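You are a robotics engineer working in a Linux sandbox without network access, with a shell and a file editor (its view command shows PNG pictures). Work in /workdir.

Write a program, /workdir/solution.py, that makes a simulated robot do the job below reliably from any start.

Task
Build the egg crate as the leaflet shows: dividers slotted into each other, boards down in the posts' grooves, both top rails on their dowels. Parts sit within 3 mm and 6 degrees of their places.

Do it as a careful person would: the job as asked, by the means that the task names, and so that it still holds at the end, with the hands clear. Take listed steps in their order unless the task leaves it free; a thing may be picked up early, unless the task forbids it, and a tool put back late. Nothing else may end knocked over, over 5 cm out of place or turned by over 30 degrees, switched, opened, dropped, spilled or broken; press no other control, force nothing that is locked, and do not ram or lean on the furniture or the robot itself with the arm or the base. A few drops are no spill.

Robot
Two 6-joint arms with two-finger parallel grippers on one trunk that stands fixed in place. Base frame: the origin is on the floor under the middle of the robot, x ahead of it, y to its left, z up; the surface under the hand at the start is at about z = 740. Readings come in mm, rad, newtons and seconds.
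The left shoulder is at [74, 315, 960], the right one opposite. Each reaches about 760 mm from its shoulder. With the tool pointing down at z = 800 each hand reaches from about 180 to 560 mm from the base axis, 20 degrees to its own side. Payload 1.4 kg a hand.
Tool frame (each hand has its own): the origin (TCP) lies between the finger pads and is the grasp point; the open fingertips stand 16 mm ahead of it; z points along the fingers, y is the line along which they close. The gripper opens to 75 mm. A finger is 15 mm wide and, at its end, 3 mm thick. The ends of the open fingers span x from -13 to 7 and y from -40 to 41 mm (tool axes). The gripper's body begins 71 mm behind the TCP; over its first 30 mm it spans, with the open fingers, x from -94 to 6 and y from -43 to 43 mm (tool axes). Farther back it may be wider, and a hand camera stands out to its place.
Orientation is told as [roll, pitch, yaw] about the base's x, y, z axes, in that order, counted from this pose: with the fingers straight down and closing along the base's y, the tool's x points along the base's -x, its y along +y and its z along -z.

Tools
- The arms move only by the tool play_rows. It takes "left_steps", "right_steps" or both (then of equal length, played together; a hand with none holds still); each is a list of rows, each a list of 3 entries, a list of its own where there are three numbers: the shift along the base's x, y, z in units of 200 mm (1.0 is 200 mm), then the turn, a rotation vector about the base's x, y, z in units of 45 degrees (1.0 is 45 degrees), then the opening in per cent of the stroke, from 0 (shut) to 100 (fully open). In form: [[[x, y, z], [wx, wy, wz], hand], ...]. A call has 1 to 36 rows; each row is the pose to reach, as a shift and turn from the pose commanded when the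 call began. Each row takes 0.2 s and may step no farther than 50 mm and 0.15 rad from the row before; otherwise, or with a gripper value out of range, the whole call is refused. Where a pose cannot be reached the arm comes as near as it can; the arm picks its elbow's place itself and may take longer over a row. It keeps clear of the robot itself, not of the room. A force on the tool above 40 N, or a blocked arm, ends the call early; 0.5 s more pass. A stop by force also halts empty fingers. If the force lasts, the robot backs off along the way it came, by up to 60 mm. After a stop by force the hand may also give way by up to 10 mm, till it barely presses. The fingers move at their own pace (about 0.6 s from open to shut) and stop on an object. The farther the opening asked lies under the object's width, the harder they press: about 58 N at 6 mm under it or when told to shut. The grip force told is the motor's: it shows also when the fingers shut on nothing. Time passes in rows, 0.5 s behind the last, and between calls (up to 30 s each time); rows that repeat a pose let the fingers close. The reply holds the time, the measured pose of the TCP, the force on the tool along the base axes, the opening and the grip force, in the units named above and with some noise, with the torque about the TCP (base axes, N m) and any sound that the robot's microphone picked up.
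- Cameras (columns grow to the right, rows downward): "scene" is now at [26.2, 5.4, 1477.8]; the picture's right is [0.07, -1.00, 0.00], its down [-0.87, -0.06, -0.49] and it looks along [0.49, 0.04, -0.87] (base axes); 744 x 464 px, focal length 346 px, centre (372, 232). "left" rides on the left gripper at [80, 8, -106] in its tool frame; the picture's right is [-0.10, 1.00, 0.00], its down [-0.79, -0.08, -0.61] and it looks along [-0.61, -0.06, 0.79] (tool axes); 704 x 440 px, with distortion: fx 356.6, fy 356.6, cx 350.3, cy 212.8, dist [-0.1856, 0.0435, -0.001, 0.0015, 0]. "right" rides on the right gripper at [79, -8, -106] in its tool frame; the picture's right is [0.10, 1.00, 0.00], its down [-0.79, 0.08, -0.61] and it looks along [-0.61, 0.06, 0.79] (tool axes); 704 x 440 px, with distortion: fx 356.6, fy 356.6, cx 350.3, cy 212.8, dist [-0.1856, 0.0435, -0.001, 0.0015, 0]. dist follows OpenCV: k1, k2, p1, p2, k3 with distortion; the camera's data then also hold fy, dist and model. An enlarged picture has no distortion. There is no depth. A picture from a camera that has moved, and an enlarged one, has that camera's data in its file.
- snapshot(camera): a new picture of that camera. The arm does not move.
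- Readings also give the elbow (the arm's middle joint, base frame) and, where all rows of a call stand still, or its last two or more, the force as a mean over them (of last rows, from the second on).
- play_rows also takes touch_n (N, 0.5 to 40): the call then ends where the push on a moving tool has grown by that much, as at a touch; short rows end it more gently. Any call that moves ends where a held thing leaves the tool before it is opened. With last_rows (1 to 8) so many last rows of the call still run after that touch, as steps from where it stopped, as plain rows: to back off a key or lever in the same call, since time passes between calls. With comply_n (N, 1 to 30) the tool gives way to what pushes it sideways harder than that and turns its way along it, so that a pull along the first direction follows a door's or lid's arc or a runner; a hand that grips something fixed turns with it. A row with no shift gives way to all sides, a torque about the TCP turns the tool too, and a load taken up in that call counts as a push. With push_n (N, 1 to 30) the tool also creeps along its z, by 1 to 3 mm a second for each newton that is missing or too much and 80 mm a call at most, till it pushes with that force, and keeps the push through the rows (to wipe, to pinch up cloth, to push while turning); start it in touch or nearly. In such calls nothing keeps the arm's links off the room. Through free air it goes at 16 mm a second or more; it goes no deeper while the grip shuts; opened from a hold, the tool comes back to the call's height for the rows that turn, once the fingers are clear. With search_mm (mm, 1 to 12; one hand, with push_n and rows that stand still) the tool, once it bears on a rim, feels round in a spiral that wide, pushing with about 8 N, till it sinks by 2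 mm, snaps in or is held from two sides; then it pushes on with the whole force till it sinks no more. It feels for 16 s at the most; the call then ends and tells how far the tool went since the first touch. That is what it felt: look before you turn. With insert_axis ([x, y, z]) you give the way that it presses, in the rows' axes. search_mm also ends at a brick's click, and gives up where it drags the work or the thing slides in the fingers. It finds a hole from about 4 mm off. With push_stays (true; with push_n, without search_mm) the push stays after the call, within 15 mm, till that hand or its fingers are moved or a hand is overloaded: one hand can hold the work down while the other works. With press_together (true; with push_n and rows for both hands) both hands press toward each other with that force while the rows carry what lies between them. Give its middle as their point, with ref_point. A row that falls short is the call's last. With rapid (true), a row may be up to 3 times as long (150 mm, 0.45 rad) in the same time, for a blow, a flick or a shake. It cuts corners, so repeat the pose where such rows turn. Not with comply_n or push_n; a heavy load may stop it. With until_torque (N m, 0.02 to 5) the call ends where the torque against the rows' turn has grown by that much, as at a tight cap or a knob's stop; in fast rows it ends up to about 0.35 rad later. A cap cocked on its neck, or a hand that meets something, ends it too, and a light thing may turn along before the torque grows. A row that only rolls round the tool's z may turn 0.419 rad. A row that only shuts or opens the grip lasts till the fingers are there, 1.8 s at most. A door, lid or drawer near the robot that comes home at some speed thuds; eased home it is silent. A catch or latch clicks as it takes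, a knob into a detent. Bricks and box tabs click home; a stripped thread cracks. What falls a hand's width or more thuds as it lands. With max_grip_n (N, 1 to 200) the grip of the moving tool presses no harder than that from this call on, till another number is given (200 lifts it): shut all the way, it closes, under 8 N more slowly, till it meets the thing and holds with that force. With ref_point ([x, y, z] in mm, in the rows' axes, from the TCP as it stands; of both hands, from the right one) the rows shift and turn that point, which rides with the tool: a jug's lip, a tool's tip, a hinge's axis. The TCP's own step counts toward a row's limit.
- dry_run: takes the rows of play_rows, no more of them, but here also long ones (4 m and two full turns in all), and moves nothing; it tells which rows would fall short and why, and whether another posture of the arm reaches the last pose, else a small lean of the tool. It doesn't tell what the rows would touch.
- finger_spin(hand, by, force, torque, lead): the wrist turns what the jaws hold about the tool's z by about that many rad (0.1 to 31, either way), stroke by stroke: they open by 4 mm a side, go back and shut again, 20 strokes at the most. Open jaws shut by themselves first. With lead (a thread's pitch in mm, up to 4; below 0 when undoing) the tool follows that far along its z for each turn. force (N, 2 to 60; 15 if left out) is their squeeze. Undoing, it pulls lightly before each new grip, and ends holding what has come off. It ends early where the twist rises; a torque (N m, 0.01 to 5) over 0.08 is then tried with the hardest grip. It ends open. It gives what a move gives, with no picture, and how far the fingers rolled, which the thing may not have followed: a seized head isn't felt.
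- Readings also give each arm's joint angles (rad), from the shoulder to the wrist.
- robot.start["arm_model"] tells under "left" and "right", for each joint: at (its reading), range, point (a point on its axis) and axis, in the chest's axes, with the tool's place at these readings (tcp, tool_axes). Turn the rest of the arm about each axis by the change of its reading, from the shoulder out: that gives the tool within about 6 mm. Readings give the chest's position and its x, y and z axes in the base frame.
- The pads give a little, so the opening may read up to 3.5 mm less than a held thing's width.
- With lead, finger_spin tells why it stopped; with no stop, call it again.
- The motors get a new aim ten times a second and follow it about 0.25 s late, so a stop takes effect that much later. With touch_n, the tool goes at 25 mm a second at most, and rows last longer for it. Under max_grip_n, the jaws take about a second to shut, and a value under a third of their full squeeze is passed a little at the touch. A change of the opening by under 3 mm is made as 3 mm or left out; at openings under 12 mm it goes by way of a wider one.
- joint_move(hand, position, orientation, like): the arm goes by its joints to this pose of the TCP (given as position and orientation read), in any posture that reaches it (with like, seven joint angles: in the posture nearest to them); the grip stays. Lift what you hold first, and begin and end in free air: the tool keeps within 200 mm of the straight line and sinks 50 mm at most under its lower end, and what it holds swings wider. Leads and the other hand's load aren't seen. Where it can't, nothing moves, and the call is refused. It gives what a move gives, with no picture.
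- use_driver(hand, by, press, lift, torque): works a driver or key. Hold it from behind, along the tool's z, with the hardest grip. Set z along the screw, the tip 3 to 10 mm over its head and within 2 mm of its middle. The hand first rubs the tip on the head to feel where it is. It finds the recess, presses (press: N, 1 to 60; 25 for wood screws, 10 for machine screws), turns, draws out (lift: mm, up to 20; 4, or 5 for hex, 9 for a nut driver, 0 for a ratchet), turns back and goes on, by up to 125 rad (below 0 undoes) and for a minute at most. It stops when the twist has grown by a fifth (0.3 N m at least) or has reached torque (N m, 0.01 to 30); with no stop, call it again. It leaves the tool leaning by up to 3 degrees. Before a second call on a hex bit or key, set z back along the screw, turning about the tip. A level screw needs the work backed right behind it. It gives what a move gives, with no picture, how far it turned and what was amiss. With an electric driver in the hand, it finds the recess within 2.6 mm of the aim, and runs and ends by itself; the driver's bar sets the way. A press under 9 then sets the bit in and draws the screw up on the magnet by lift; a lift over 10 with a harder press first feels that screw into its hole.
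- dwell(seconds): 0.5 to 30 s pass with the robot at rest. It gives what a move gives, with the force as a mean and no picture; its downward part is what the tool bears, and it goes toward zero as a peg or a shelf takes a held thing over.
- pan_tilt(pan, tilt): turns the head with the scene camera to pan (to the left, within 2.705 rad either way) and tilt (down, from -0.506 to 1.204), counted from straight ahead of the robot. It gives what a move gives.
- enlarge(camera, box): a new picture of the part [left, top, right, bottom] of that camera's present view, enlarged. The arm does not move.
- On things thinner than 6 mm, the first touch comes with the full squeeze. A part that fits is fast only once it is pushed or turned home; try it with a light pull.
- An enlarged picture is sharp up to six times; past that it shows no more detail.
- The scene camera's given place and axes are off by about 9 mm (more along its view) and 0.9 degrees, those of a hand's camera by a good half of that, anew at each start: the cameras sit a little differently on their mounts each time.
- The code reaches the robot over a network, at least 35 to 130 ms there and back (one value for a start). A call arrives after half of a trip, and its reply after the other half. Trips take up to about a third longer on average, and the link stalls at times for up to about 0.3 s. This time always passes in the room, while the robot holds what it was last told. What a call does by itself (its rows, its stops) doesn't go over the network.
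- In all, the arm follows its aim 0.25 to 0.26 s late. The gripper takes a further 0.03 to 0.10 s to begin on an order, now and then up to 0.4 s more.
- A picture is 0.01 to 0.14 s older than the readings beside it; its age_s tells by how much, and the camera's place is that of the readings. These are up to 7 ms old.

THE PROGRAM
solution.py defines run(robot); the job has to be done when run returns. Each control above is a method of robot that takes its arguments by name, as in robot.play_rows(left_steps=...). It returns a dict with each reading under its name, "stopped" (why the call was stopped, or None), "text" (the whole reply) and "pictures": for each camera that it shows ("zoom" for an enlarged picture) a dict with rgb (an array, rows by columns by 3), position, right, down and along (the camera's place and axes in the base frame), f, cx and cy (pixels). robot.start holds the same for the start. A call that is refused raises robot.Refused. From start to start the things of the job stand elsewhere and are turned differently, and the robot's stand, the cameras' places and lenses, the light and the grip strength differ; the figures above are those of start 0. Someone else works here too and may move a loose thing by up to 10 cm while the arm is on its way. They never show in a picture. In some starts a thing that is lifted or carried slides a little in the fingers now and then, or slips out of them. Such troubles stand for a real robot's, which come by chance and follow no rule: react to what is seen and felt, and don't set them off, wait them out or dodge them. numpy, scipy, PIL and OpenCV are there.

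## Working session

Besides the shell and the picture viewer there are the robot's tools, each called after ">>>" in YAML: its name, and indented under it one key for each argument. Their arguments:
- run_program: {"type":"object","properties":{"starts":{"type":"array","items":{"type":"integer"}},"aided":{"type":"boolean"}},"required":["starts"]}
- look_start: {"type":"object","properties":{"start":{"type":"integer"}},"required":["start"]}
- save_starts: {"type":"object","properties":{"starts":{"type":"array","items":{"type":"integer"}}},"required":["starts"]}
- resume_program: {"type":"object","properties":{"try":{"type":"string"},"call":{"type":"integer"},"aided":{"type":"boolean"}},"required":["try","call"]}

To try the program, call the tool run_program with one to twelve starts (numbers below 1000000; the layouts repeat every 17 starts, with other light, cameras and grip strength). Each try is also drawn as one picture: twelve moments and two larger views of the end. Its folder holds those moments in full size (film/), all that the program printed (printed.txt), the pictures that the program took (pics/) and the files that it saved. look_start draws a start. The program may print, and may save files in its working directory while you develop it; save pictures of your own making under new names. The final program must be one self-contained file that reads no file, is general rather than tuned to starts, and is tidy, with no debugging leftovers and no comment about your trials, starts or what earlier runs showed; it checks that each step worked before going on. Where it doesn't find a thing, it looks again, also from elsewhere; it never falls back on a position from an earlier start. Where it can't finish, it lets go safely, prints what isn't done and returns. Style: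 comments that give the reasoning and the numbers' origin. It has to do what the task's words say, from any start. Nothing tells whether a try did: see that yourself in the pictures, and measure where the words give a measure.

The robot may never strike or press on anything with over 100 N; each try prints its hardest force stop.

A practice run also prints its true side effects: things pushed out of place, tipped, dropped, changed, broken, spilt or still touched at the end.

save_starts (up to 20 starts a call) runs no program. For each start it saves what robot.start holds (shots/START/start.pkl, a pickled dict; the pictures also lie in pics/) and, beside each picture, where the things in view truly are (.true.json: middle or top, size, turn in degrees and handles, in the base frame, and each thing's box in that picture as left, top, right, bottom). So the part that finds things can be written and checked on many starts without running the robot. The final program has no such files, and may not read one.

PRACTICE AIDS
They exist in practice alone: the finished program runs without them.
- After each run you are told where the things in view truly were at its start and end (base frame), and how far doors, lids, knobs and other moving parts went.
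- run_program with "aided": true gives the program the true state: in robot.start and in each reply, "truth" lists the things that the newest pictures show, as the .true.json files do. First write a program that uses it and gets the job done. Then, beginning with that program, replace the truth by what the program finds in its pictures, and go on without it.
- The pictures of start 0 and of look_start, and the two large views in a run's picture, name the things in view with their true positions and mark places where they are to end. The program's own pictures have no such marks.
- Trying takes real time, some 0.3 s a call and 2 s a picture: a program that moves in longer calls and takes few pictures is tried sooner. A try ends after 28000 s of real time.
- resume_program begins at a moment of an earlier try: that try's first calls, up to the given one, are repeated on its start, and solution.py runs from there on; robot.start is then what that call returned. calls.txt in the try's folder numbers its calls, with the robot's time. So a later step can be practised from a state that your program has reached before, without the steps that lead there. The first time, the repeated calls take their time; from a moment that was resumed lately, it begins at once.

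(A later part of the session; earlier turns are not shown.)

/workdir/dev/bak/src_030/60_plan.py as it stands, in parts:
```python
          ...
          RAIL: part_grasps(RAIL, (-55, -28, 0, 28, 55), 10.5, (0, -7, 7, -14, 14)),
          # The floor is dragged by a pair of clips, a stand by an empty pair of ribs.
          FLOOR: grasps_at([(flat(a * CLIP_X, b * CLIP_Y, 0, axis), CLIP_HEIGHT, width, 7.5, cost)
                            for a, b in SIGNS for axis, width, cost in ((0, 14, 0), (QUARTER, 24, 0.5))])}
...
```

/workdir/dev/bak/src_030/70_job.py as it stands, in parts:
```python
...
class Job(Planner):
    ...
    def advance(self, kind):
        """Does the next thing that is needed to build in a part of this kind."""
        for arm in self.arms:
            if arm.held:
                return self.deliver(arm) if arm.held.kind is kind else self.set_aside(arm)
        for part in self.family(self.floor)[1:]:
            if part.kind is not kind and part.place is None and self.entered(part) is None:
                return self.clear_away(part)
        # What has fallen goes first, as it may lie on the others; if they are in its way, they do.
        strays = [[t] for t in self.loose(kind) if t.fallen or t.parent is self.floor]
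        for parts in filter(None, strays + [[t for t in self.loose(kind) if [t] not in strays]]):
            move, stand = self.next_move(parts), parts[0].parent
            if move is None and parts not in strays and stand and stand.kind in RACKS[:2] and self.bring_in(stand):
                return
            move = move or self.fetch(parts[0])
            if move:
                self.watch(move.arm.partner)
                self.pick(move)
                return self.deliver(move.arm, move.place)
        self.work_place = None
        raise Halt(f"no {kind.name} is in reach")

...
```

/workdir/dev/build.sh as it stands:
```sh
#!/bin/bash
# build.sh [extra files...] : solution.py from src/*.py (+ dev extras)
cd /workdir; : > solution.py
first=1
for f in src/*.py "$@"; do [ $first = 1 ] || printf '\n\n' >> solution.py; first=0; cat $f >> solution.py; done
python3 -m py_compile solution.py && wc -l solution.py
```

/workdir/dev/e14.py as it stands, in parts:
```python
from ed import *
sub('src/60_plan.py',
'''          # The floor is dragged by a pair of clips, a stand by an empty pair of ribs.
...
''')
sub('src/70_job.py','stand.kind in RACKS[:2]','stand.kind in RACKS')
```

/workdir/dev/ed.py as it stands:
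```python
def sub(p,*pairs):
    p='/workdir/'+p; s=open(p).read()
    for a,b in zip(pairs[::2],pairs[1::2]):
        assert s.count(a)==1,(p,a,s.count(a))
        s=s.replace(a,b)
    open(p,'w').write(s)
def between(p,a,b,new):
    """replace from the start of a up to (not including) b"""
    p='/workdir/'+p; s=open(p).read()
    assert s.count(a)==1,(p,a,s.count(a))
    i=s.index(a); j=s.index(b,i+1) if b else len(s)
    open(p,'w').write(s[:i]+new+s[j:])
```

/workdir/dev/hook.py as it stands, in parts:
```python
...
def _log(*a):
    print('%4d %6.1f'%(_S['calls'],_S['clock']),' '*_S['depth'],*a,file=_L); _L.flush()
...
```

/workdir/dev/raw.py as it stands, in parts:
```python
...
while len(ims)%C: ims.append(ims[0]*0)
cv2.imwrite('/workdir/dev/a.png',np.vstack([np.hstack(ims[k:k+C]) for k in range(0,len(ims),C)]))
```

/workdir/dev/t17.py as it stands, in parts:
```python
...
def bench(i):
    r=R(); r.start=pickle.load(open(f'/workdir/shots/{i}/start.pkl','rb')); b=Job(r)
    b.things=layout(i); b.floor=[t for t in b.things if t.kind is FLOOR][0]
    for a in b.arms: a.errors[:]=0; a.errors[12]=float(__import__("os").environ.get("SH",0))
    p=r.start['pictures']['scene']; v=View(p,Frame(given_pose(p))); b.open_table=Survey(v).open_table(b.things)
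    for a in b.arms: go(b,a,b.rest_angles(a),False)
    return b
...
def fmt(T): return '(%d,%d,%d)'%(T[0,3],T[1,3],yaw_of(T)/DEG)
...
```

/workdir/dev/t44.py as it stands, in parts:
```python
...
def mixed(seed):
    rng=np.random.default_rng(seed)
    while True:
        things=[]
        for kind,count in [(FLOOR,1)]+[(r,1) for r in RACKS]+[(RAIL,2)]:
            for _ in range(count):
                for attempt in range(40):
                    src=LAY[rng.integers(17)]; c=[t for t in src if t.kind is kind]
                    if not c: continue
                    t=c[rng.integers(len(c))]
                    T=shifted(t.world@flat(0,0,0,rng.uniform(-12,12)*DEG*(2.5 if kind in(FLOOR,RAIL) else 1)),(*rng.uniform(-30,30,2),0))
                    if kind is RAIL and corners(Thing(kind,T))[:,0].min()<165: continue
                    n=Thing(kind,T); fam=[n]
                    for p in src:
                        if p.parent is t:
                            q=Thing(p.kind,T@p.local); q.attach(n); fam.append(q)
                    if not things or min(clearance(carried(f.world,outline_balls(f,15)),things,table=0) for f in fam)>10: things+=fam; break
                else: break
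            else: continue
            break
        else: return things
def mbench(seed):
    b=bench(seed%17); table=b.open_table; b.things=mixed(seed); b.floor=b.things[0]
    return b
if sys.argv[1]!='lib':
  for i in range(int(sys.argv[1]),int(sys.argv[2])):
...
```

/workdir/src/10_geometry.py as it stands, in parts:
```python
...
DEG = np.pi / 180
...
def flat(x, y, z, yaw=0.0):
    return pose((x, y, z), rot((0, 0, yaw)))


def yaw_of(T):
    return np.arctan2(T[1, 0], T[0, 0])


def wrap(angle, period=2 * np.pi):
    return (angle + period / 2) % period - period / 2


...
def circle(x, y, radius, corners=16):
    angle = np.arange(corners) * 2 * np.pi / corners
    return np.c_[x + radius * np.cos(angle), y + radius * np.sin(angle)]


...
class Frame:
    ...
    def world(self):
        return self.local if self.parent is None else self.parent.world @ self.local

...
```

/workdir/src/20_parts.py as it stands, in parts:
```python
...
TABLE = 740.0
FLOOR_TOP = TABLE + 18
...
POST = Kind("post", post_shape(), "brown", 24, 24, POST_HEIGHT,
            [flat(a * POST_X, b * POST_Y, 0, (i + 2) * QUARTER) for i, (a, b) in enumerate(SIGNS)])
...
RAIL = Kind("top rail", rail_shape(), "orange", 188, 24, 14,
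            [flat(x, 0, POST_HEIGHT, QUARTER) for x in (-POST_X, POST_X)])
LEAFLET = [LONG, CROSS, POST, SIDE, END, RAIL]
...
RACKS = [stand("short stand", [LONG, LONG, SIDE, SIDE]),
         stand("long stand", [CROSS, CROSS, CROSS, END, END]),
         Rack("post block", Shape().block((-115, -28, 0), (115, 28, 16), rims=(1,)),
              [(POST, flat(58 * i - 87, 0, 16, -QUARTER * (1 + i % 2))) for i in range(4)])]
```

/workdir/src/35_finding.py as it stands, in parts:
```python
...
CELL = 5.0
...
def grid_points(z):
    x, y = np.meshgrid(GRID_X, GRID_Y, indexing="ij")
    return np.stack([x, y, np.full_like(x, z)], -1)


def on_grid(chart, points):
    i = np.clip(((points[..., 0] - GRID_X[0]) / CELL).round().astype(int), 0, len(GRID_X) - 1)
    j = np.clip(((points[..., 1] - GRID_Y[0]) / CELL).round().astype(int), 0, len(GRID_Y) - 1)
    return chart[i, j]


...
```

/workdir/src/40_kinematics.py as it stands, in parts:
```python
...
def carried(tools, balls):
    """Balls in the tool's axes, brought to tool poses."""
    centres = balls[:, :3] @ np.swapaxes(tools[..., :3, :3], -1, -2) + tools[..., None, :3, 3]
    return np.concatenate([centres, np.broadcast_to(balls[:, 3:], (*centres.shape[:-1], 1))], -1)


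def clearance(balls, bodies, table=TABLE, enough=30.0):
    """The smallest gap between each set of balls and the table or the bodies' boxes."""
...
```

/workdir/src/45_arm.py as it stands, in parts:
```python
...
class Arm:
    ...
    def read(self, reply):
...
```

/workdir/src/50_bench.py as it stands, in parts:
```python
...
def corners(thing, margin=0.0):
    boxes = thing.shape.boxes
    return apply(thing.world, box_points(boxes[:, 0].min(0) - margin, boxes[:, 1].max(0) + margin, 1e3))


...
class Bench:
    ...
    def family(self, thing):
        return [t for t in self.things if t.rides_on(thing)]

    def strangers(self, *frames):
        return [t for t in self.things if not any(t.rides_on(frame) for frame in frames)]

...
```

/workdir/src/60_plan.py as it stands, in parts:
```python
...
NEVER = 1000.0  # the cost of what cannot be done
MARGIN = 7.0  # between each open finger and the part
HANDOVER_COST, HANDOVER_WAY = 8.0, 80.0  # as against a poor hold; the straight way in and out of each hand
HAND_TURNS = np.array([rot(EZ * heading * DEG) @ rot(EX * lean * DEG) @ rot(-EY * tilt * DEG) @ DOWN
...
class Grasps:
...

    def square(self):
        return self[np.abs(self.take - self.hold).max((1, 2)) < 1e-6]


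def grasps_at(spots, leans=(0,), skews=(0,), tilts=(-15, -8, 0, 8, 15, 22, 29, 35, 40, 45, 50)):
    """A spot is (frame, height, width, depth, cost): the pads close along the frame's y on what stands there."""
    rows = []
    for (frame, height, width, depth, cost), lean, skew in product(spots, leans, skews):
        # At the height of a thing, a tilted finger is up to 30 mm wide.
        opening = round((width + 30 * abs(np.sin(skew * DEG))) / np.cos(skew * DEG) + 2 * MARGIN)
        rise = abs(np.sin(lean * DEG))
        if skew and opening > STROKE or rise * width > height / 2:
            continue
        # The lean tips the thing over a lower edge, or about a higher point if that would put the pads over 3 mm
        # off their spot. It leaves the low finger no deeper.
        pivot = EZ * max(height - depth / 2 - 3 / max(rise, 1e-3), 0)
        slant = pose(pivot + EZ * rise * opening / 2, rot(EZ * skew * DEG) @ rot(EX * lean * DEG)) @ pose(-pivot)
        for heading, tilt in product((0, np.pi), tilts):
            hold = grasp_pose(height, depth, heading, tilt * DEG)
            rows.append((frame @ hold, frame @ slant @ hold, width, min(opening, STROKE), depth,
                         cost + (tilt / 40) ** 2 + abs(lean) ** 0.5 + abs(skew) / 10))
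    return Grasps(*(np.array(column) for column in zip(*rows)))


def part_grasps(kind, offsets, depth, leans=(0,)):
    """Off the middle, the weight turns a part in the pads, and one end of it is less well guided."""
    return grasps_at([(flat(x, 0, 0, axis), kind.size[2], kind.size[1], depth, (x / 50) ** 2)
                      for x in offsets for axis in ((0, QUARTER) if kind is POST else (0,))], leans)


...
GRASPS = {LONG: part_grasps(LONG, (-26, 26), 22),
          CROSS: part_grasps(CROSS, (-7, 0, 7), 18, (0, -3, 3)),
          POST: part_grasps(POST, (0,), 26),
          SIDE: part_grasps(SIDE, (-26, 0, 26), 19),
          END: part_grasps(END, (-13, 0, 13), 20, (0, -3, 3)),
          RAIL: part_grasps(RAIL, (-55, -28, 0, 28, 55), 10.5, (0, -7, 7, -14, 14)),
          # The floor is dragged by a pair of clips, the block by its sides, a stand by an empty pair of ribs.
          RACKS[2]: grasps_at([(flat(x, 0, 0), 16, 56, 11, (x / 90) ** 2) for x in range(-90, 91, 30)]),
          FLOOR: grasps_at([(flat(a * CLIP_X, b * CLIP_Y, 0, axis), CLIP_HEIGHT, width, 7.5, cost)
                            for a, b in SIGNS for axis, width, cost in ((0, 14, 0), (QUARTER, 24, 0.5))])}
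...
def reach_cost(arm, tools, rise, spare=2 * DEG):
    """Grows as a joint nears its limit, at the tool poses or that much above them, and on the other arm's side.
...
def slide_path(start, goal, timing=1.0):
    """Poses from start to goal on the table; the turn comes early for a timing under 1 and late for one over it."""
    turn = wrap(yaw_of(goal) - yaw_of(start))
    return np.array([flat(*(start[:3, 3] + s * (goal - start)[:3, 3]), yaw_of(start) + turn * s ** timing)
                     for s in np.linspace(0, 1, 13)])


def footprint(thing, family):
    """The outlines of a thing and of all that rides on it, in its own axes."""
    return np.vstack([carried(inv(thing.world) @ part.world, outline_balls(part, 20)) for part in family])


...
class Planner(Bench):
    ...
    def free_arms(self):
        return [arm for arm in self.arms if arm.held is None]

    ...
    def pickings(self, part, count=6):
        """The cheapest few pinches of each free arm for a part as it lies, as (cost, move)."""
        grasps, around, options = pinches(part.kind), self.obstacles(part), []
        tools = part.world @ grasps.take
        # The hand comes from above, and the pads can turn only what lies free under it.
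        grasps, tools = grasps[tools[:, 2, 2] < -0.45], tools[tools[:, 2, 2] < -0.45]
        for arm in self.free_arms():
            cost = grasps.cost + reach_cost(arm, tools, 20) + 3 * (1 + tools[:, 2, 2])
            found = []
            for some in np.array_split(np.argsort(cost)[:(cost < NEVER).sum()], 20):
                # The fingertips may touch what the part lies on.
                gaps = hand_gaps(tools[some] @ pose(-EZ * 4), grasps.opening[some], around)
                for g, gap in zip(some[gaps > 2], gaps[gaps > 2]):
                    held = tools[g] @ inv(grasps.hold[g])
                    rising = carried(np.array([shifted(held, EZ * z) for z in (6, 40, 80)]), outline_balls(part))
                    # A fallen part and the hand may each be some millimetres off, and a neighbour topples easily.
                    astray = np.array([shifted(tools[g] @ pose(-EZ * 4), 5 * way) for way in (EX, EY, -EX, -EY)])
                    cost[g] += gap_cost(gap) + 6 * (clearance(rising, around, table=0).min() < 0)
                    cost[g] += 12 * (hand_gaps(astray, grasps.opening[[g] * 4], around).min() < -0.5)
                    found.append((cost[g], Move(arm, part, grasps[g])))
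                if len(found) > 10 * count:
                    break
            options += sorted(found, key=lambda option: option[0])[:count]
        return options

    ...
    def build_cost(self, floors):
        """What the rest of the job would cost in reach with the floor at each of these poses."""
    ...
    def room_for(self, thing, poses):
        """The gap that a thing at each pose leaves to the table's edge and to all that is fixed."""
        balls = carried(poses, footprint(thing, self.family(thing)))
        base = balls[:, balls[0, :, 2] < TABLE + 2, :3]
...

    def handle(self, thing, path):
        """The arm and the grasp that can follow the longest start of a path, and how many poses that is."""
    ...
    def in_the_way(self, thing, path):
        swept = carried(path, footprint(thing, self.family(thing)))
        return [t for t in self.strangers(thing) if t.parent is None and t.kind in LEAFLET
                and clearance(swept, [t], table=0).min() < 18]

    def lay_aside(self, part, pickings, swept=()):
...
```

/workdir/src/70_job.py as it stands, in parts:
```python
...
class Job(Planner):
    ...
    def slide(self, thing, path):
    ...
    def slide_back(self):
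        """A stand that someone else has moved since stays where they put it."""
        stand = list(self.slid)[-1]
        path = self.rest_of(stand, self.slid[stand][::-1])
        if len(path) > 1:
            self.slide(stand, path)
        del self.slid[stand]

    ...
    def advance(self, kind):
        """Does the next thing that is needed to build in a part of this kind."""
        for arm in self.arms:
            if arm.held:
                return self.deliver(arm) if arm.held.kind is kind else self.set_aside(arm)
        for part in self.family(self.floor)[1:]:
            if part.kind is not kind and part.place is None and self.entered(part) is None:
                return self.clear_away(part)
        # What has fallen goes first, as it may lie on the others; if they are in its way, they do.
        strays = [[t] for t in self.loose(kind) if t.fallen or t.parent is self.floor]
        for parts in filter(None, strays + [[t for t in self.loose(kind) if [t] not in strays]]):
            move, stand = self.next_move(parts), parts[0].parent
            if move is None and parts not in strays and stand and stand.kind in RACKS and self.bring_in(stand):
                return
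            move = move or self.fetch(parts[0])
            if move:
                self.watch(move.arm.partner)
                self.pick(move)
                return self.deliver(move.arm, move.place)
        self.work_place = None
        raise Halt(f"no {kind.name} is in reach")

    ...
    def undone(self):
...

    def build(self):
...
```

```bash
cd /workdir && cat > dev/e15.py <<'EOF'
from ed import *
sub('src/60_plan.py',
'''          # The floor is dragged by a pair of clips, the block by its sides, a stand by an empty pair of ribs.
          RACKS[2]: grasps_at([(flat(x, 0, 0), 16, 56, 11, (x / 90) ** 2) for x in range(-90, 91, 30)]),
''','''          # The floor is dragged by a pair of clips, a stand by an empty pair of ribs.
''',
'''HANDOVER_COST, HANDOVER_WAY''','''TILTS = (-15, -8, 0, 8, 15, 22, 29, 35, 40, 45, 50)  # of the fingers; each degree outwards reaches 4 mm farther
HANDOVER_COST, HANDOVER_WAY''',
'''tilts=(-15, -8, 0, 8, 15, 22, 29, 35, 40, 45, 50)):''','''tilts=TILTS):''',
'''def part_grasps(kind, offsets, depth, leans=(0,)):''','''def part_grasps(kind, offsets, depth, leans=(0,), tilts=TILTS):''',
'''if kind is POST else (0,))], leans)''','''if kind is POST else (0,))], leans, tilts=tilts)''',
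'''          POST: part_grasps(POST, (0,), 26),''','''          POST: part_grasps(POST, (0,), 26, tilts=(*TILTS, 55, 60)),''',
'''        # The hand comes from above, and the pads can turn only what lies free under it.
        grasps, tools = grasps[tools[:, 2, 2] < -0.45], tools[tools[:, 2, 2] < -0.45]
        for arm in self.free_arms():
            cost = grasps.cost + reach_cost(arm, tools, 20) + 3 * (1 + tools[:, 2, 2])
''','''        # The hand comes from above. The pads cannot square up what stands in a rack without turning that too.
        grasps, tools = grasps[tools[:, 2, 2] < -0.45], tools[tools[:, 2, 2] < -0.45]
        twisting = 20 * grasps.slanted() * (part.parent is not None and not part.fallen)
        for arm in self.free_arms():
            cost = grasps.cost + twisting + reach_cost(arm, tools, 20) + 3 * (1 + tools[:, 2, 2])
''',
'''    def square(self):
        return self[np.abs(self.take - self.hold).max((1, 2)) < 1e-6]
''','''    def slanted(self):
        return np.abs(self.take - self.hold).max((1, 2)) > 1e-6

    def square(self):
        return self[~self.slanted()]
''')
sub('src/70_job.py','stand.kind in RACKS and','stand.kind in RACKS[:2] and')
EOF
(cd dev && python3 e15.py); awk 'length>120' src/*.py; export OMP_NUM_THREADS=1; (for i in 24 26; do python3 dev/t44.py $i $((i+1)); done > dev/o1.txt &) ; for i in 29 30; do python3 dev/t44.py $i $((i+1)); done; sleep 5; cat dev/o1.txt
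```

```text
29 to:r0.9 fl:r0.1(420,0,-45) lo:l0.4 lo:l0.4 cr:r2.3/3 to:r0.9 to:r1.0 lo:r0.9(431,-279,-70) cr:r0.3 cr:r0.3 po:l1.0 po:l2.2 po:l0.5 po:l1.3 si:l0.6 si:l0.6 en:r0.5 en:r0.5 to:r0.3 to:r0.3 lo:r0.9(631,-179,-70) left 0 t 24.0 
30 fl:l0.0(440,20,150) lo:l0.4 lo:l0.4 cr:r0.5 cr:r0.5 cr:r0.3 po:l1.3 po:l1.9 po:l1.3 po:l1.6 po:l0.0 si:l0.6 si:l0.6 en:r0.3 to:r0.9 lo:r0.0(426,-256,-85) en:r1.0 to:r0.8 to:r0.3 lo:r0.0(506,-236,-85) left 0 t 17.0 
24 to:r0.9 to:r0.9 fl:l0.1(380,20,-45) lo:l0.3 lo:l0.3 cr:r0.3 cr:r0.3 cr:r0.3 po:l1.3 po:l1.3 po:l1.6 po:l1.6 po:l0.0 si:l0.4 si:l0.4 en:r2.0/3 to:r0.9 lo:r0.0(426,-269,-77) en:r0.3 to:r0.3 to:r0.3 lo:r0.0(526,-229,-77) left 0 t 26.1 
```

```bash
cd /workdir && cat dev/o1.txt | tail -1; python3 - <<'EOF'
import re
s=open('/workdir/dev/t44.py').read()
s=s.replace("""                    if kind is RAIL and corners""","""                    if kind is RAIL and seed>=100 and _==1:
                        T=flat(rng.uniform(200,720),rng.uniform(-420,300),TABLE,rng.uniform(0,6.3))
                    if kind is RAIL and (T[0,3]<198 or min(np.hypot(T[0,3]-60,T[1,3]-y) for y in(300,-300))>665): continue
                    if kind is RAIL and corners""")
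open('/workdir/dev/t44.py','w').write(s)
EOF
export OMP_NUM_THREADS=1; (timeout 570 python3 dev/t44.py 100 126 > dev/o1.txt 2>&1 &) ; timeout 570 python3 dev/t44.py 126 152 > dev/o2.txt 2>&1; cat dev/o1.txt dev/o2.txt | sed -E 's/ (lo|cr|po|si|en|to):[lr][01]\.[0-9]//g; s/\([-0-9,]*\)//g' | cut -c1-420
```

```text
26 to:r0.9 fl:l0.0(380,0,-45) lo:l0.3 lo:l0.3 cr:r0.3 cr:r0.3 cr:r0.5 po:l1.3 po:l2.2 po:l0.8 po:l1.3 si:l0.4 si:l0.4 en:r3.3/3 to:r0.9 lo:r0.1(451,-297,-69) en:r0.3 to:r0.5 to:r0.1 lo:r0.1(571,-317,-69) left 0 t 22.2 
100 fl:l0.0/3 left 0 t 22.3 
101 fl:l0.5 left 0 t 13.6 
102 fl:l0.0 en:r2.3/3 left 0 t 15.0 
103 fl:l0.0 en:r2.7/3 to:r5.6/14 to:r2.7/7 left 0 t 16.3 
104 fl:r0.1 cr:r3.0/3 po:l2.2 left 0 t 17.8 
105 fl:r0.0 cr:r3.0/3 left 0 t 21.1 
106  HALT no cross divider is in reach   HALT no cross divider is in reach   HALT no cross divider is in reach  left 5 t 25.9 [('floor', ''), ('short', ''), ('long ', ''), ('post ', ''), ('top r', ''), ('top r', '')]
107 fl:l0.0 en:r2.8/3 left 0 t 13.0 
108 fl:r0.3 left 0 t 17.4 
109 fl:l0.0 cr:r2.0/3  HALT the long stand cannot be slid any farther   HALT the long stand cannot be slid any farther   HALT the long stand cannot be slid any farther  left 0 t 23.4 
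110 fl:l0.1 en:r2.3/3 left 0 t 16.7 
111 fl:l0.0 left 0 t 12.4 
112 fl:l0.3 po:l2.2/3 left 0 t 21.5 
113 fl:r0.0 en:r2.0/3 to:r5.6/35 left 0 t 20.1 
114 fl:l0.3 left 0 t 16.3 
115 fl:l0.1 left 0 t 15.2 
116 fl:r0.0 left 0 t 26.6 
117 fl:l0.3 to:r9.4/38 left 0 t 21.2 
118 fl:l0.0 en:r2.0/3 to:r9.4/38 left 0 t 19.4 
119 fl:l0.0 en:r3.3/3 left 0 t 20.1 
120 fl:l0.1 en:r2.3/3 left 0 t 22.1 
121 fl:l0.1 left 0 t 16.1 
122 fl:l0.0 left 0 t 21.0 
123 fl:r0.1 left 0 t 18.7 
124 fl:l0.0 left 0 t 10.0 
126 fl:l0.6 cr:r2.0/3 left 0 t 21.8 
127 fl:l0.0 en:r2.3/3 left 0 t 16.0 
128 to:r4.6/14 fl:l0.0 left 0 t 25.2 
129  HALT no cross divider is in reach   HALT no cross divider is in reach   HALT no cross divider is in reach  left 5 t 28.5 [('floor', ''), ('short', ''), ('long ', ''), ('post ', ''), ('top r', ''), ('top r', '')]
130 fl:l0.0 en:r2.5/3 left 0 t 14.8 
131 fl:l0.0 left 0 t 14.4 
132 fl:l0.0 po:l2.2 left 0 t 13.5 
133 fl:l0.0 left 0 t 23.2 
134 fl:l0.0 en:r2.3/3 to:l10.2/38 left 0 t 14.9 
135 fl:l0.0 en:r3.3/3 left 0 t 23.3 
136 fl:l0.0 left 0 t 12.9 
137 fl:l0.0 to:r3.2/7 left 0 t 15.9 
138 fl:l0.1 en:r2.5/3 left 0 t 14.7 
139 fl:l0.0 left 0 t 13.9 
140 fl:l0.3 left 0 t 23.3 
141 fl:l0.0 en:r2.0/3 left 0 t 14.3 
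142 fl:r0.5 to:r5.6/35 left 0 t 23.3 
143 fl:l0.0 to:r10.2/38 left 0 t 17.7 
144 fl:l0.3 left 0 t 18.0 
145 fl:l0.1/3 left 0 t 26.5 
146 fl:l0.0 to:r5.6/35 left 0 t 14.7 
147 fl:l1.3 left 0 t 16.4 
148 fl:l0.0 to:r9.6/38 left 0 t 19.4 
149 fl:l0.1 po:l2.2 left 0 t 12.0 
150 fl:r0.1 en:r2.7/3 left 0 t 15.9 
151 fl:l0.1 left 0 t 13.1 
```

```bash
cd /workdir && grep -h "HALT" dev/o1.txt dev/o2.txt | cut -c1-600; cat > dev/t47.py <<'EOF'
import sys; args=sys.argv[1:]; sys.argv=['x','lib']
exec(open('/workdir/dev/t44.py').read())
def picture(b,text=''):
    im=np.full((420,600,3),255,np.uint8)
    def px(p): return np.c_[300-p[:,1]*.45,415-p[:,0]*.45].round().astype(np.int32)
    g=np.array([(x,y,0) for x in range(100,900,15) for y in range(-650,650,15)],float)
    for p in px(g[on_grid(b.open_table,g)<=0]): cv2.circle(im,tuple(p),1,(200,200,200),-1)
    for t in sorted(b.things,key=lambda t:t.parent is not None):
        c=corners(t); cv2.polylines(im,[cv2.convexHull(px(c))],True,{'red':(0,0,200),'wood':(0,160,160),'brown':(0,50,100),'orange':(0,128,255),'pale':(200,100,0)}.get(t.kind.colour,(120,120,120)),1)
    for s in(1,-1): cv2.circle(im,tuple(px(np.array([[60,300*s]]))[0]),4,(0,0,0),-1)
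    cv2.putText(im,text,(5,20),0,.7,(0,0,0),2); return im
if args[0]!='lib':
  rows=[]
  for i in map(int,args):
    b=mbench(i); A=picture(b,str(i))
    try: b.build()
    except Halt as e: print(e)
    rows.append(np.hstack([A,picture(b)]))
  cv2.imwrite('/workdir/dev/a.png',np.vstack(rows))
EOF
export OMP_NUM_THREADS=1; python3 dev/t47.py 106 129 109 >/dev/null
```

```text
106 lo:l0.4 lo:l0.4  HALT no cross divider is in reach   HALT no cross divider is in reach   HALT no cross divider is in reach  left 5 t 25.9 [('floor', '(513,158,156)'), ('short', '(347,360,-93)'), ('long ', '(437,-350,-119)'), ('post ', '(647,338,-56)'), ('top r', '(324,48,-38)'), ('top r', '(507,-79,114)')]
109 to:l0.9 fl:l0.0(380,40,149) lo:l0.3 lo:l0.3 cr:r2.0/3 to:r0.9 lo:r0.9(432,-252,-71) cr:r0.3 cr:r0.3 po:l1.6 po:l1.0 po:l1.0 po:l0.5 si:l0.3 si:l0.4 en:r0.8 en:r0.3 to:r0.5 to:l0.0 lo:r0.9(615,-179,-71)  HALT the long stand cannot be slid any farther   HALT the long stand cannot be slid any farther   HALT the long stand cannot be slid any farther  left 0 t 23.4 
129 lo:l0.6 lo:l0.6 lo:r1.0(398,-335,-60)  HALT no cross divider is in reach   HALT no cross divider is in reach   HALT no cross divider is in reach  left 5 t 28.5 [('floor', '(559,184,168)'), ('short', '(380,408,-101)'), ('long ', '(578,-335,-60)'), ('post ', '(531,435,-68)'), ('top r', '(364,113,-111)'), ('top r', '(273,235,105)')]
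```

View /workdir/dev/a.png

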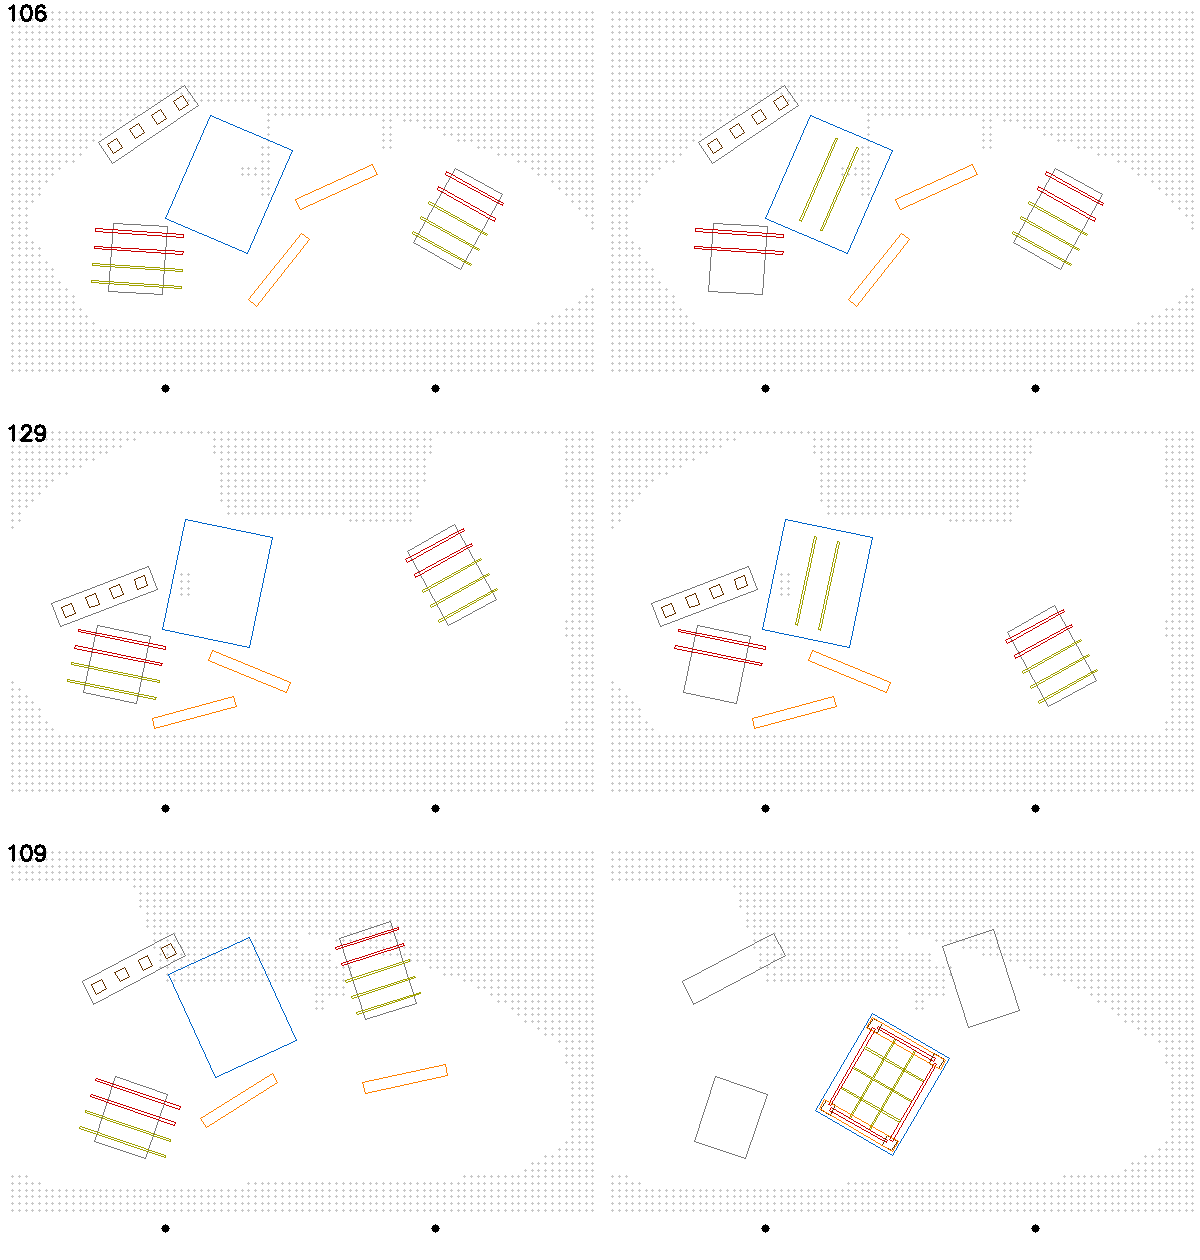

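```bash
cd /workdir && grep -n "def open_table" -A22 src/35_finding.py; grep -n "def on_grid" -A8 src/*.py; cat > dev/t48.py <<'EOF'
import sys; args=sys.argv[1:]; sys.argv=['x','lib']
exec(open('/workdir/dev/t44.py').read())
for i in map(int,args):
    b=mbench(i); th=b.floor; yaw=yaw_of(th.world)
    goals = np.array([flat(x, y, FLOOR_TOP, yaw + wrap(a * DEG - yaw, np.pi)) for x in range(300, 521, 20) for y in range(-80, 141, 20) for a in range(-105, 16, 15)])
    r0=b.room_for(th,th.world[None])[0]; least=min(12,r0-3); room=b.room_for(th,goals); goals=goals[room>least]; c=b.build_cost(goals)
    print(i,'room0',r0,len(goals),(c<NEVER).sum(),'here',b.build_cost(th.world[None]))
    n=0
    for rank,k in enumerate(np.argsort(c)):
        for timing in (1,2.5,.4):
            p=slide_path(th.world,goals[k],timing); r=b.room_for(th,p)
            if rank in(0,50) : print(fmt(goals[k]),timing,r.round(), b.handle(th,p)[2])
            if r.min()>least and n<3: n+=1; print(' ok rank',rank,fmt(goals[k]),c[k].round(1),b.handle(th,p)[2])
EOF
export OMP_NUM_THREADS=1; python3 dev/t48.py 106 129
```

```text
73:    def open_table(self, things):
74-        """How far each cell is from the table's edge and from what isn't kit and too bright for a shadow."""
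75-        points = grid_points(TABLE + 0.5)
76-        kit = hidden(self.view.camera.world[:3, 3], points.reshape(-1, 3), things, inset=-12).reshape(self.top.shape)
77-        foreign = (self.view.read(self.bright, self.view.project(points)) > 0.5) & ~kit
78-        foreign = cv2.morphologyEx(foreign.astype(np.uint8), cv2.MORPH_OPEN, np.ones((5, 5)))
79-        # The drawings on the leaflet are dark, and up to 100 mm wide.
80-        foreign = cv2.morphologyEx(foreign, cv2.MORPH_CLOSE, np.ones((21, 21)))
81-        return cv2.distanceTransform(np.pad((self.top & (1 - foreign))[1:-1, 1:-1], 1), cv2.DIST_L2, 3) * CELL
82-
83-    def proposals(self, thing, family, known, count):
84-        """Poses, slid and turned from the thing's own, at which the family's colours fit best."""
85-        base = flat(*thing.world[:2, 3], 0)
86-        taken = {}
87-        probes = []
88-        for part in family:
89-            if part.kind.colour:
90-                for (x, y, z), weight in colour_probes(part.kind, inv(base) @ part.world):
91-                    z = 4 * round(z / 4)
92-                    if z not in taken:
93-                        points = grid_points(z).reshape(-1, 3)
94-                        taken[z] = hidden(self.view.camera.world[:3, 3], points, known).reshape(self.top.shape)
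95-                    chart = np.where(taken[z], np.float32(0.25), self.level(part.kind.colour, z))
src/35_finding.py:22:def on_grid(chart, points):
src/35_finding.py-23-    i = np.clip(((points[..., 0] - GRID_X[0]) / CELL).round().astype(int), 0, len(GRID_X) - 1)
src/35_finding.py-24-    j = np.clip(((points[..., 1] - GRID_Y[0]) / CELL).round().astype(int), 0, len(GRID_Y) - 1)
src/35_finding.py-25-    return chart[i, j]
src/35_finding.py-26-
src/35_finding.py-27-
src/35_finding.py-28-def colour_shares(view, table):
src/35_finding.py-29-    """How likely each pixel is to show each colour, and its tint. Of the pixels in table, most show the table."""
src/35_finding.py-30-    log = np.log(cv2.GaussianBlur(view.rgb.astype(np.float32), (0, 0), 0.7) + 6)
106 room0 9.774999618530273 382 343 here [256.56]
(380,0,135) 1 [10. 10. 10. 10.  5.  5.  5.  5.  5.  5.  5. 12. 29.] 13
(380,0,135) 2.5 [10. 10.  8.  5.  5.  5.  5.  5.  5.  5.  5. 10. 29.] 13
(380,0,135) 0.4 [10. 10. 15. 15. 10.  5.  5.  5.  5.  5.  5. 12. 29.] 13
(360,60,104) 1 [10. 10.  5.  5.  5.  5.  5.  5.  5.  5.  5. 15. 28.] 13
(360,60,104) 2.5 [10.  8.  4.  0.  1.  5.  5.  5.  5.  5.  5. 10. 28.] 13
(360,60,104) 0.4 [10. 10. 10.  5. 10.  5.  5.  5.  5.  5.  5. 15. 28.] 13
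 ok rank 337 (520,120,180) 343.4 13
129 room0 18.69300079345703 806 806 here [438.77]
(400,40,150) 1 [19.  5.  5. 10. 19. 38. 50. 50. 50. 50. 48. 34. 19.] 13
(400,40,150) 2.5 [19.  5.  5. 10. 21. 34. 50. 50. 50. 50. 50. 34. 19.] 13
(400,40,150) 0.4 [19.  5.  5.  5. 17. 33. 45. 50. 50. 50. 48. 34. 19.] 13
(420,0,150) 1 [19.  5.  5. 15. 33. 48. 50. 50. 50. 50. 50. 50. 38.] 13
(420,0,150) 2.5 [19.  5.  5. 17. 34. 50. 50. 50. 50. 50. 50. 50. 38.] 13
(420,0,150) 0.4 [19.  5.  5. 10. 26. 44. 50. 50. 50. 50. 50. 50. 38.] 13
```

```bash
cd /workdir && cat > dev/e16.py <<'EOF'
from ed import *
sub('src/70_job.py','''        if len(path) > 1:
            self.slide(stand, path)
        del self.slid[stand]''','''        if len(path) > 1 and self.handle(stand, path)[2] > 1:
            self.slide(stand, path)
        del self.slid[stand]''')
sub('dev/t44.py','b.things=mixed(seed); b.floor=b.things[0]','''b.things=mixed(seed); b.floor=b.things[0]
    g=grid_points(TABLE); m=(g[...,0]>185)&(g[...,0]<900)&(np.abs(g[...,1])<600)&~((g[...,0]>735)&(np.abs(g[...,1])<200))
    b.open_table=cv2.distanceTransform(np.pad(m[1:-1,1:-1].astype(np.uint8),1),cv2.DIST_L2,3)*CELL''')
EOF
(cd dev && python3 e16.py); export OMP_NUM_THREADS=1; (for i in 106 109 129; do python3 dev/t44.py $i $((i+1)); done; python3 dev/t44.py 152 200) > dev/o1.txt 2>&1 &
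cd /workdir; OMP_NUM_THREADS=1 python3 dev/t44.py 200 250 > dev/o2.txt 2>&1; wait; cat dev/o1.txt dev/o2.txt | sed -E 's/ (lo|cr|po|si|en|to):[lr][01]\.[0-9]//g; s/\([-0-9,]*\)//g' | grep "HALT\|HO\|left [1-9]\|Error" | cut -c1-300; cat dev/o1.txt dev/o2.txt | wc -l
```

```text
Still running in the background as job /tmp/bash_jobs.1000/ef22f46634bb (pid 17335).
```

```bash
cd /workdir && cat /tmp/bash_jobs.1000/ef22f46634bb/stdout /tmp/bash_jobs.1000/ef22f46634bb/stderr; echo; cat dev/o1.txt dev/o2.txt | awk '{n=gsub(/po:/,"po:"); if(n>4) c++} END{print c" with a post turned"}'; cat dev/o1.txt dev/o2.txt | grep -o "to:[lr][0-9.]*/[0-9]*" | sort | uniq -c | sort -rn | head -20
```

```text
109 fl:l0.0 cr:r2.0/3  HALT the long stand cannot be slid any farther  left 0 t 25.6 
174 fl:l0.1 en:r3.3/3  HALT there is no room to lay the top rail aside   HALT there is no room to lay the top rail aside   HALT there is no room to lay the top rail aside  left 2 t 20.9 [('floor', ''), ('short', ''), ('long ', ''), ('post ', ''), ('top r', ''), ('top r', '')]
179 fl:l0.3 to:l7.0/14 HO left 0 t 16.9 
181 fl:r0.0 to:l10.2/36 HO left 0 t 22.5 
101

2 with a post turned
      2 to:r9.6/38
      2 to:r9.4/38
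      2 to:r3.9/14
      2 to:r10.2/38
      1 to:r8.5/36
      1 to:r5.8/35
      1 to:r5.6/35
      1 to:r4.5/7
      1 to:r4.2/7
      1 to:r2.7/7
      1 to:l9.4/38
      1 to:l7.0/14
      1 to:l5.3/14
      1 to:l4.7/14
      1 to:l3.8/14
      1 to:l10.2/36
```

```bash
cd /workdir && grep "^174" dev/o1.txt | cut -c1-700; export OMP_NUM_THREADS=1; python3 dev/t47.py 174 >/dev/null
```

```text
174 fl:l0.1(360,20,-75) lo:l0.3 lo:l0.3 cr:r0.5 cr:r1.0 cr:r0.3 po:l0.8 po:l0.0 po:l0.0 po:l0.3 si:l0.3 si:l0.6 en:r3.3/3 to:r0.9  HALT there is no room to lay the top rail aside   HALT there is no room to lay the top rail aside   HALT there is no room to lay the top rail aside  left 2 t 20.9 [('floor', '(550,54,-66)'), ('short', '(322,331,-93)'), ('long ', '(602,-346,-62)'), ('post ', '(498,342,-126)'), ('top r', '(358,-243,58)'), ('top r', '(718,-308,-60)')]
```

View /workdir/dev/a.png

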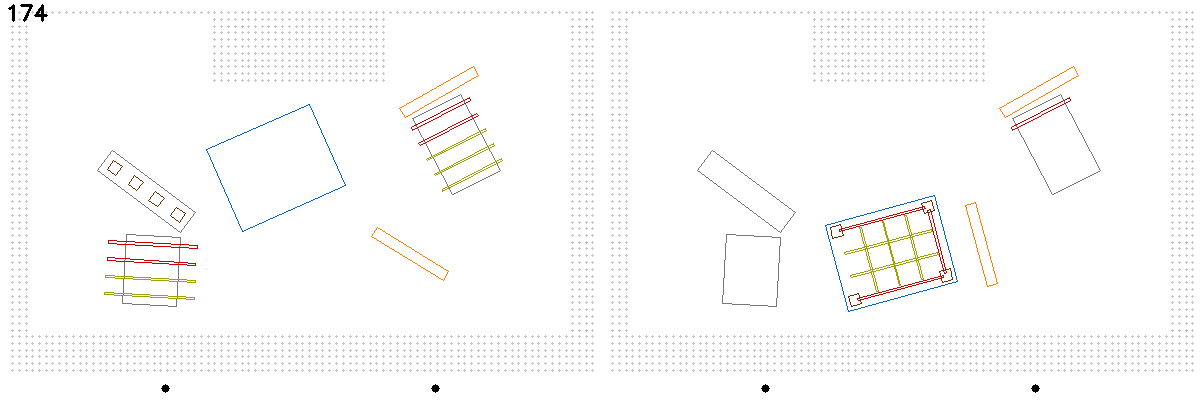

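```bash
cd /workdir && cat > dev/e17.py <<'EOF'
from ed import *
sub('src/60_plan.py','''        swept = carried(path, footprint(thing, self.family(thing)))
        return [t for t in self.strangers(thing) if t.parent is None and t.kind in LEAFLET
                and clearance(swept, [t], table=0).min() < 18]
''','''        """The loose parts that a slide comes close to; one that it only draws away from may stay."""
        swept = carried(path, footprint(thing, self.family(thing)))
        parts = [t for t in self.strangers(thing) if t.parent is None and t.kind in LEAFLET]
        gaps = [clearance(swept, [part], table=0) for part in parts]
        return [part for part, gap in zip(parts, gaps) if gap[1:].min() < min(18, gap[0] + 2)]
''')
EOF
(cd dev && python3 e17.py); export OMP_NUM_THREADS=1; python3 dev/t44.py 174 175 & python3 dev/t17.py 13 9; wait; cat dev/drop.py
```

```text
13 to:r0.9 fl:l0.0(440,40,135) lo:l0.4 lo:l0.3 cr:r0.5 cr:r0.5 cr:r0.5 po:l1.0 po:l0.8 po:l0.5 po:l1.0 si:l0.6 si:l0.4 en:r0.5 lo:r0.0(420,-241,-83) en:r0.8 to:r0.5 to:r6.5/35 lo:r0.0(500,-221,-83) left 0 t 19.2
174 fl:l0.1(360,20,-75) lo:l0.3 lo:l0.3 cr:r0.5 cr:r1.0 cr:r0.3 po:l0.8 po:l0.0 po:l0.0 po:l0.3 si:l0.3 si:l0.6 en:r3.3/3 to:r0.9 lo:r1.0(402,-326,-62) en:r0.5 to:r0.0 to:r7.5/35 HO to:l0.5 lo:r1.0(602,-346,-62) left 0 t 21.0 
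9 to:l1.0 to:r1.0 fl:l0.0(380,60,149) lo:l0.3 lo:l0.3 cr:r0.5 cr:r0.3 cr:r0.3 po:l0.5 po:l0.3 po:l0.5 po:l0.3 si:l0.3 si:l0.3 en:r0.5 en:r0.3 to:r0.5 to:l0.1 left 0 t 20.3
# ---- development only: opens the fingers on the way, to practise the recovery
DROPS = 2
_travel,_dropped=Job.travel,[]
def _travel_drop(self,arm,goal,**k):
    if 'rng' not in _S:
        _S['rng']=np.random.default_rng(int(abs(self.robot.start['left_position'][0])*1000)); _S['when']=_S['rng'].permutation(15)[:DROPS]
    rng=_S['rng']; part=arm.held
    if part is None or part in _dropped or _sys._getframe(1).f_code.co_name not in('insert','put_down','hand_over'): return _travel(self,arm,goal,**k)
    _dropped.append(part)
    if len(_dropped)-1 not in _S['when']: return _travel(self,arm,goal,**k)
    path=np.vstack([arm.q]+self.route(arm,drawn_in(goal))[1]); P=chain(arm.shoulder,path)[-1][:,:3,3]
    way=np.r_[0,np.cumsum(np.linalg.norm(np.diff(P,axis=0),axis=1))]; n=max(2,np.searchsorted(way,rng.uniform(50,130)))
    self.errand=arm,arm.links(goal)[-1]
    arm.follow(path[1:n+1]); _log('INDUCED DROP',part.name,_f(part.world[:3,3]))
    arm.held=None; arm.open_to(arm.width+16); arm.play([arm.q]*2); arm.held=part; arm.open_to(0); arm.play([arm.q]*3)
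    raise Halt('induced drop did not fall')
Job.travel=_travel_drop
```

```bash
cd /workdir && sed -i 's/gap\[1:\].min() < min(18/gap[1:].min(initial=18) < min(18/' src/60_plan.py && awk 'length>120' src/*.py; cat > dev/force.py <<'EOF'
# ---- development only: rare ways of the plan are forced
_g=GRASPS[POST]; _g.cost[_g.hold[:,2,2]>-.6]-=3; _g.cost[_g.hold[:,2,2]>-.55]-=2
_turns,_next=turns,Job.next_move
def _next_forced(self,parts):
    global turns
    if parts[0].kind is POST and len(parts)==2 and not _S.get('forced'):
        _S['forced']=1; turns=lambda kind,right_only=False:[(T,9*(i==0)) for i,(T,_) in enumerate(_turns(kind,right_only))]
    try: m=_next(self,parts)
    finally: turns=_turns
    if m and parts[0].kind is POST: _log('POST tilt %.0f'%(np.arccos(-m.grasp.hold[2,2])/DEG),'wrong way' if not any(np.allclose(m.place,p) for p in POST.places) else '')
    return m
Job.next_move=_next_forced
_deliveries=Job.deliveries
def _deliveries_forced(self,arm,part,grasps,lenient=False):
    global turns
    if part.kind is POST and _S.get('forced')==1:
        _S['forced']=2; turns=lambda kind,right_only=False:[(T,7*(i==0)) for i,(T,_) in enumerate(_turns(kind,right_only))]
    try: return _deliveries(self,arm,part,grasps,lenient)
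    finally: turns=_turns
Job.deliveries=_deliveries_forced
EOF
cat > dev/t49.py <<'EOF'
__name__='x'; exec(open('/workdir/dev/t17.py').read())
_S={}; _log=lambda *a:print(' <',*a,end='>')
exec(open('/workdir/dev/force.py').read())
for i in map(int,sys.argv[1:]):
    _S.clear(); b=bench(i); print(i,end=''); b.build(); print(' left',len(b.undone()))
EOF
export OMP_NUM_THREADS=1; python3 dev/t49.py 0 2 > dev/o1.txt & python3 dev/t49.py 16 1; wait; cat dev/o1.txt; dev/build.sh dev/hook.py dev/force.py
```

```text
16 to:r0.9 fl:l0.1(360,0,90) lo:l0.3 lo:l0.3 cr:r0.3 cr:r0.1 cr:r0.3 < POST tilt 60 > po:l-2.8 < POST tilt 60 > po:l-2.8 < POST tilt 60 wrong way> po:l-2.8 < POST tilt 0 > po:l0.0 < POST tilt 29 > po:l0.5 si:l0.8 si:l0.3 en:r0.8 en:r3.3/3 to:r0.0 to:r0.5 left 0
1 fl:l0.0(400,100,149) lo:l0.3 lo:l0.3 cr:r0.8 cr:r0.5 cr:r0.5 < POST tilt 60 > po:l-2.8 < POST tilt 40 > po:l1.0 < POST tilt 35 wrong way> po:l0.8 < POST tilt 0 > po:l0.0 < POST tilt 40 > po:l1.0 si:l0.3 si:l0.3 en:r1.0 en:r3.3/3 to:r0.8 to:r0.6 left 0
0 to:r1.0 fl:r0.5(400,0,-90) lo:l0.3 lo:l0.4 cr:r0.3 cr:r0.3 cr:r0.1 < POST tilt 60 > po:l-2.8 < POST tilt 60 > po:l-2.8 < POST tilt 40 wrong way> po:l1.0 < POST tilt 0 > po:l0.0 < POST tilt 45 wrong way> po:l1.3 < POST tilt 0 > po:r0.0 si:l0.3 si:l1.0 en:r0.0 to:r1.1 lo:r0.0(432,-270,-81) en:r0.8 to:r0.8 to:r0.0 lo:r0.0(512,-250,-81) left 0
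2 to:l0.9 fl:l0.3(460,40,-14) lo:l0.4 lo:l0.4 cr:r0.8 cr:r0.3 cr:r0.8 < POST tilt 60 > po:l-2.8 < POST tilt 40 > po:l1.0 < POST tilt 35 wrong way> po:l0.8 < POST tilt 60 > po:l-2.8 < POST tilt 45 wrong way> po:l1.3 < POST tilt 40 > po:r1.0 si:l0.8 si:l0.4 en:r0.8 en:r1.6 to:l0.0 to:r1.6 left 0
2928 solution.py
```

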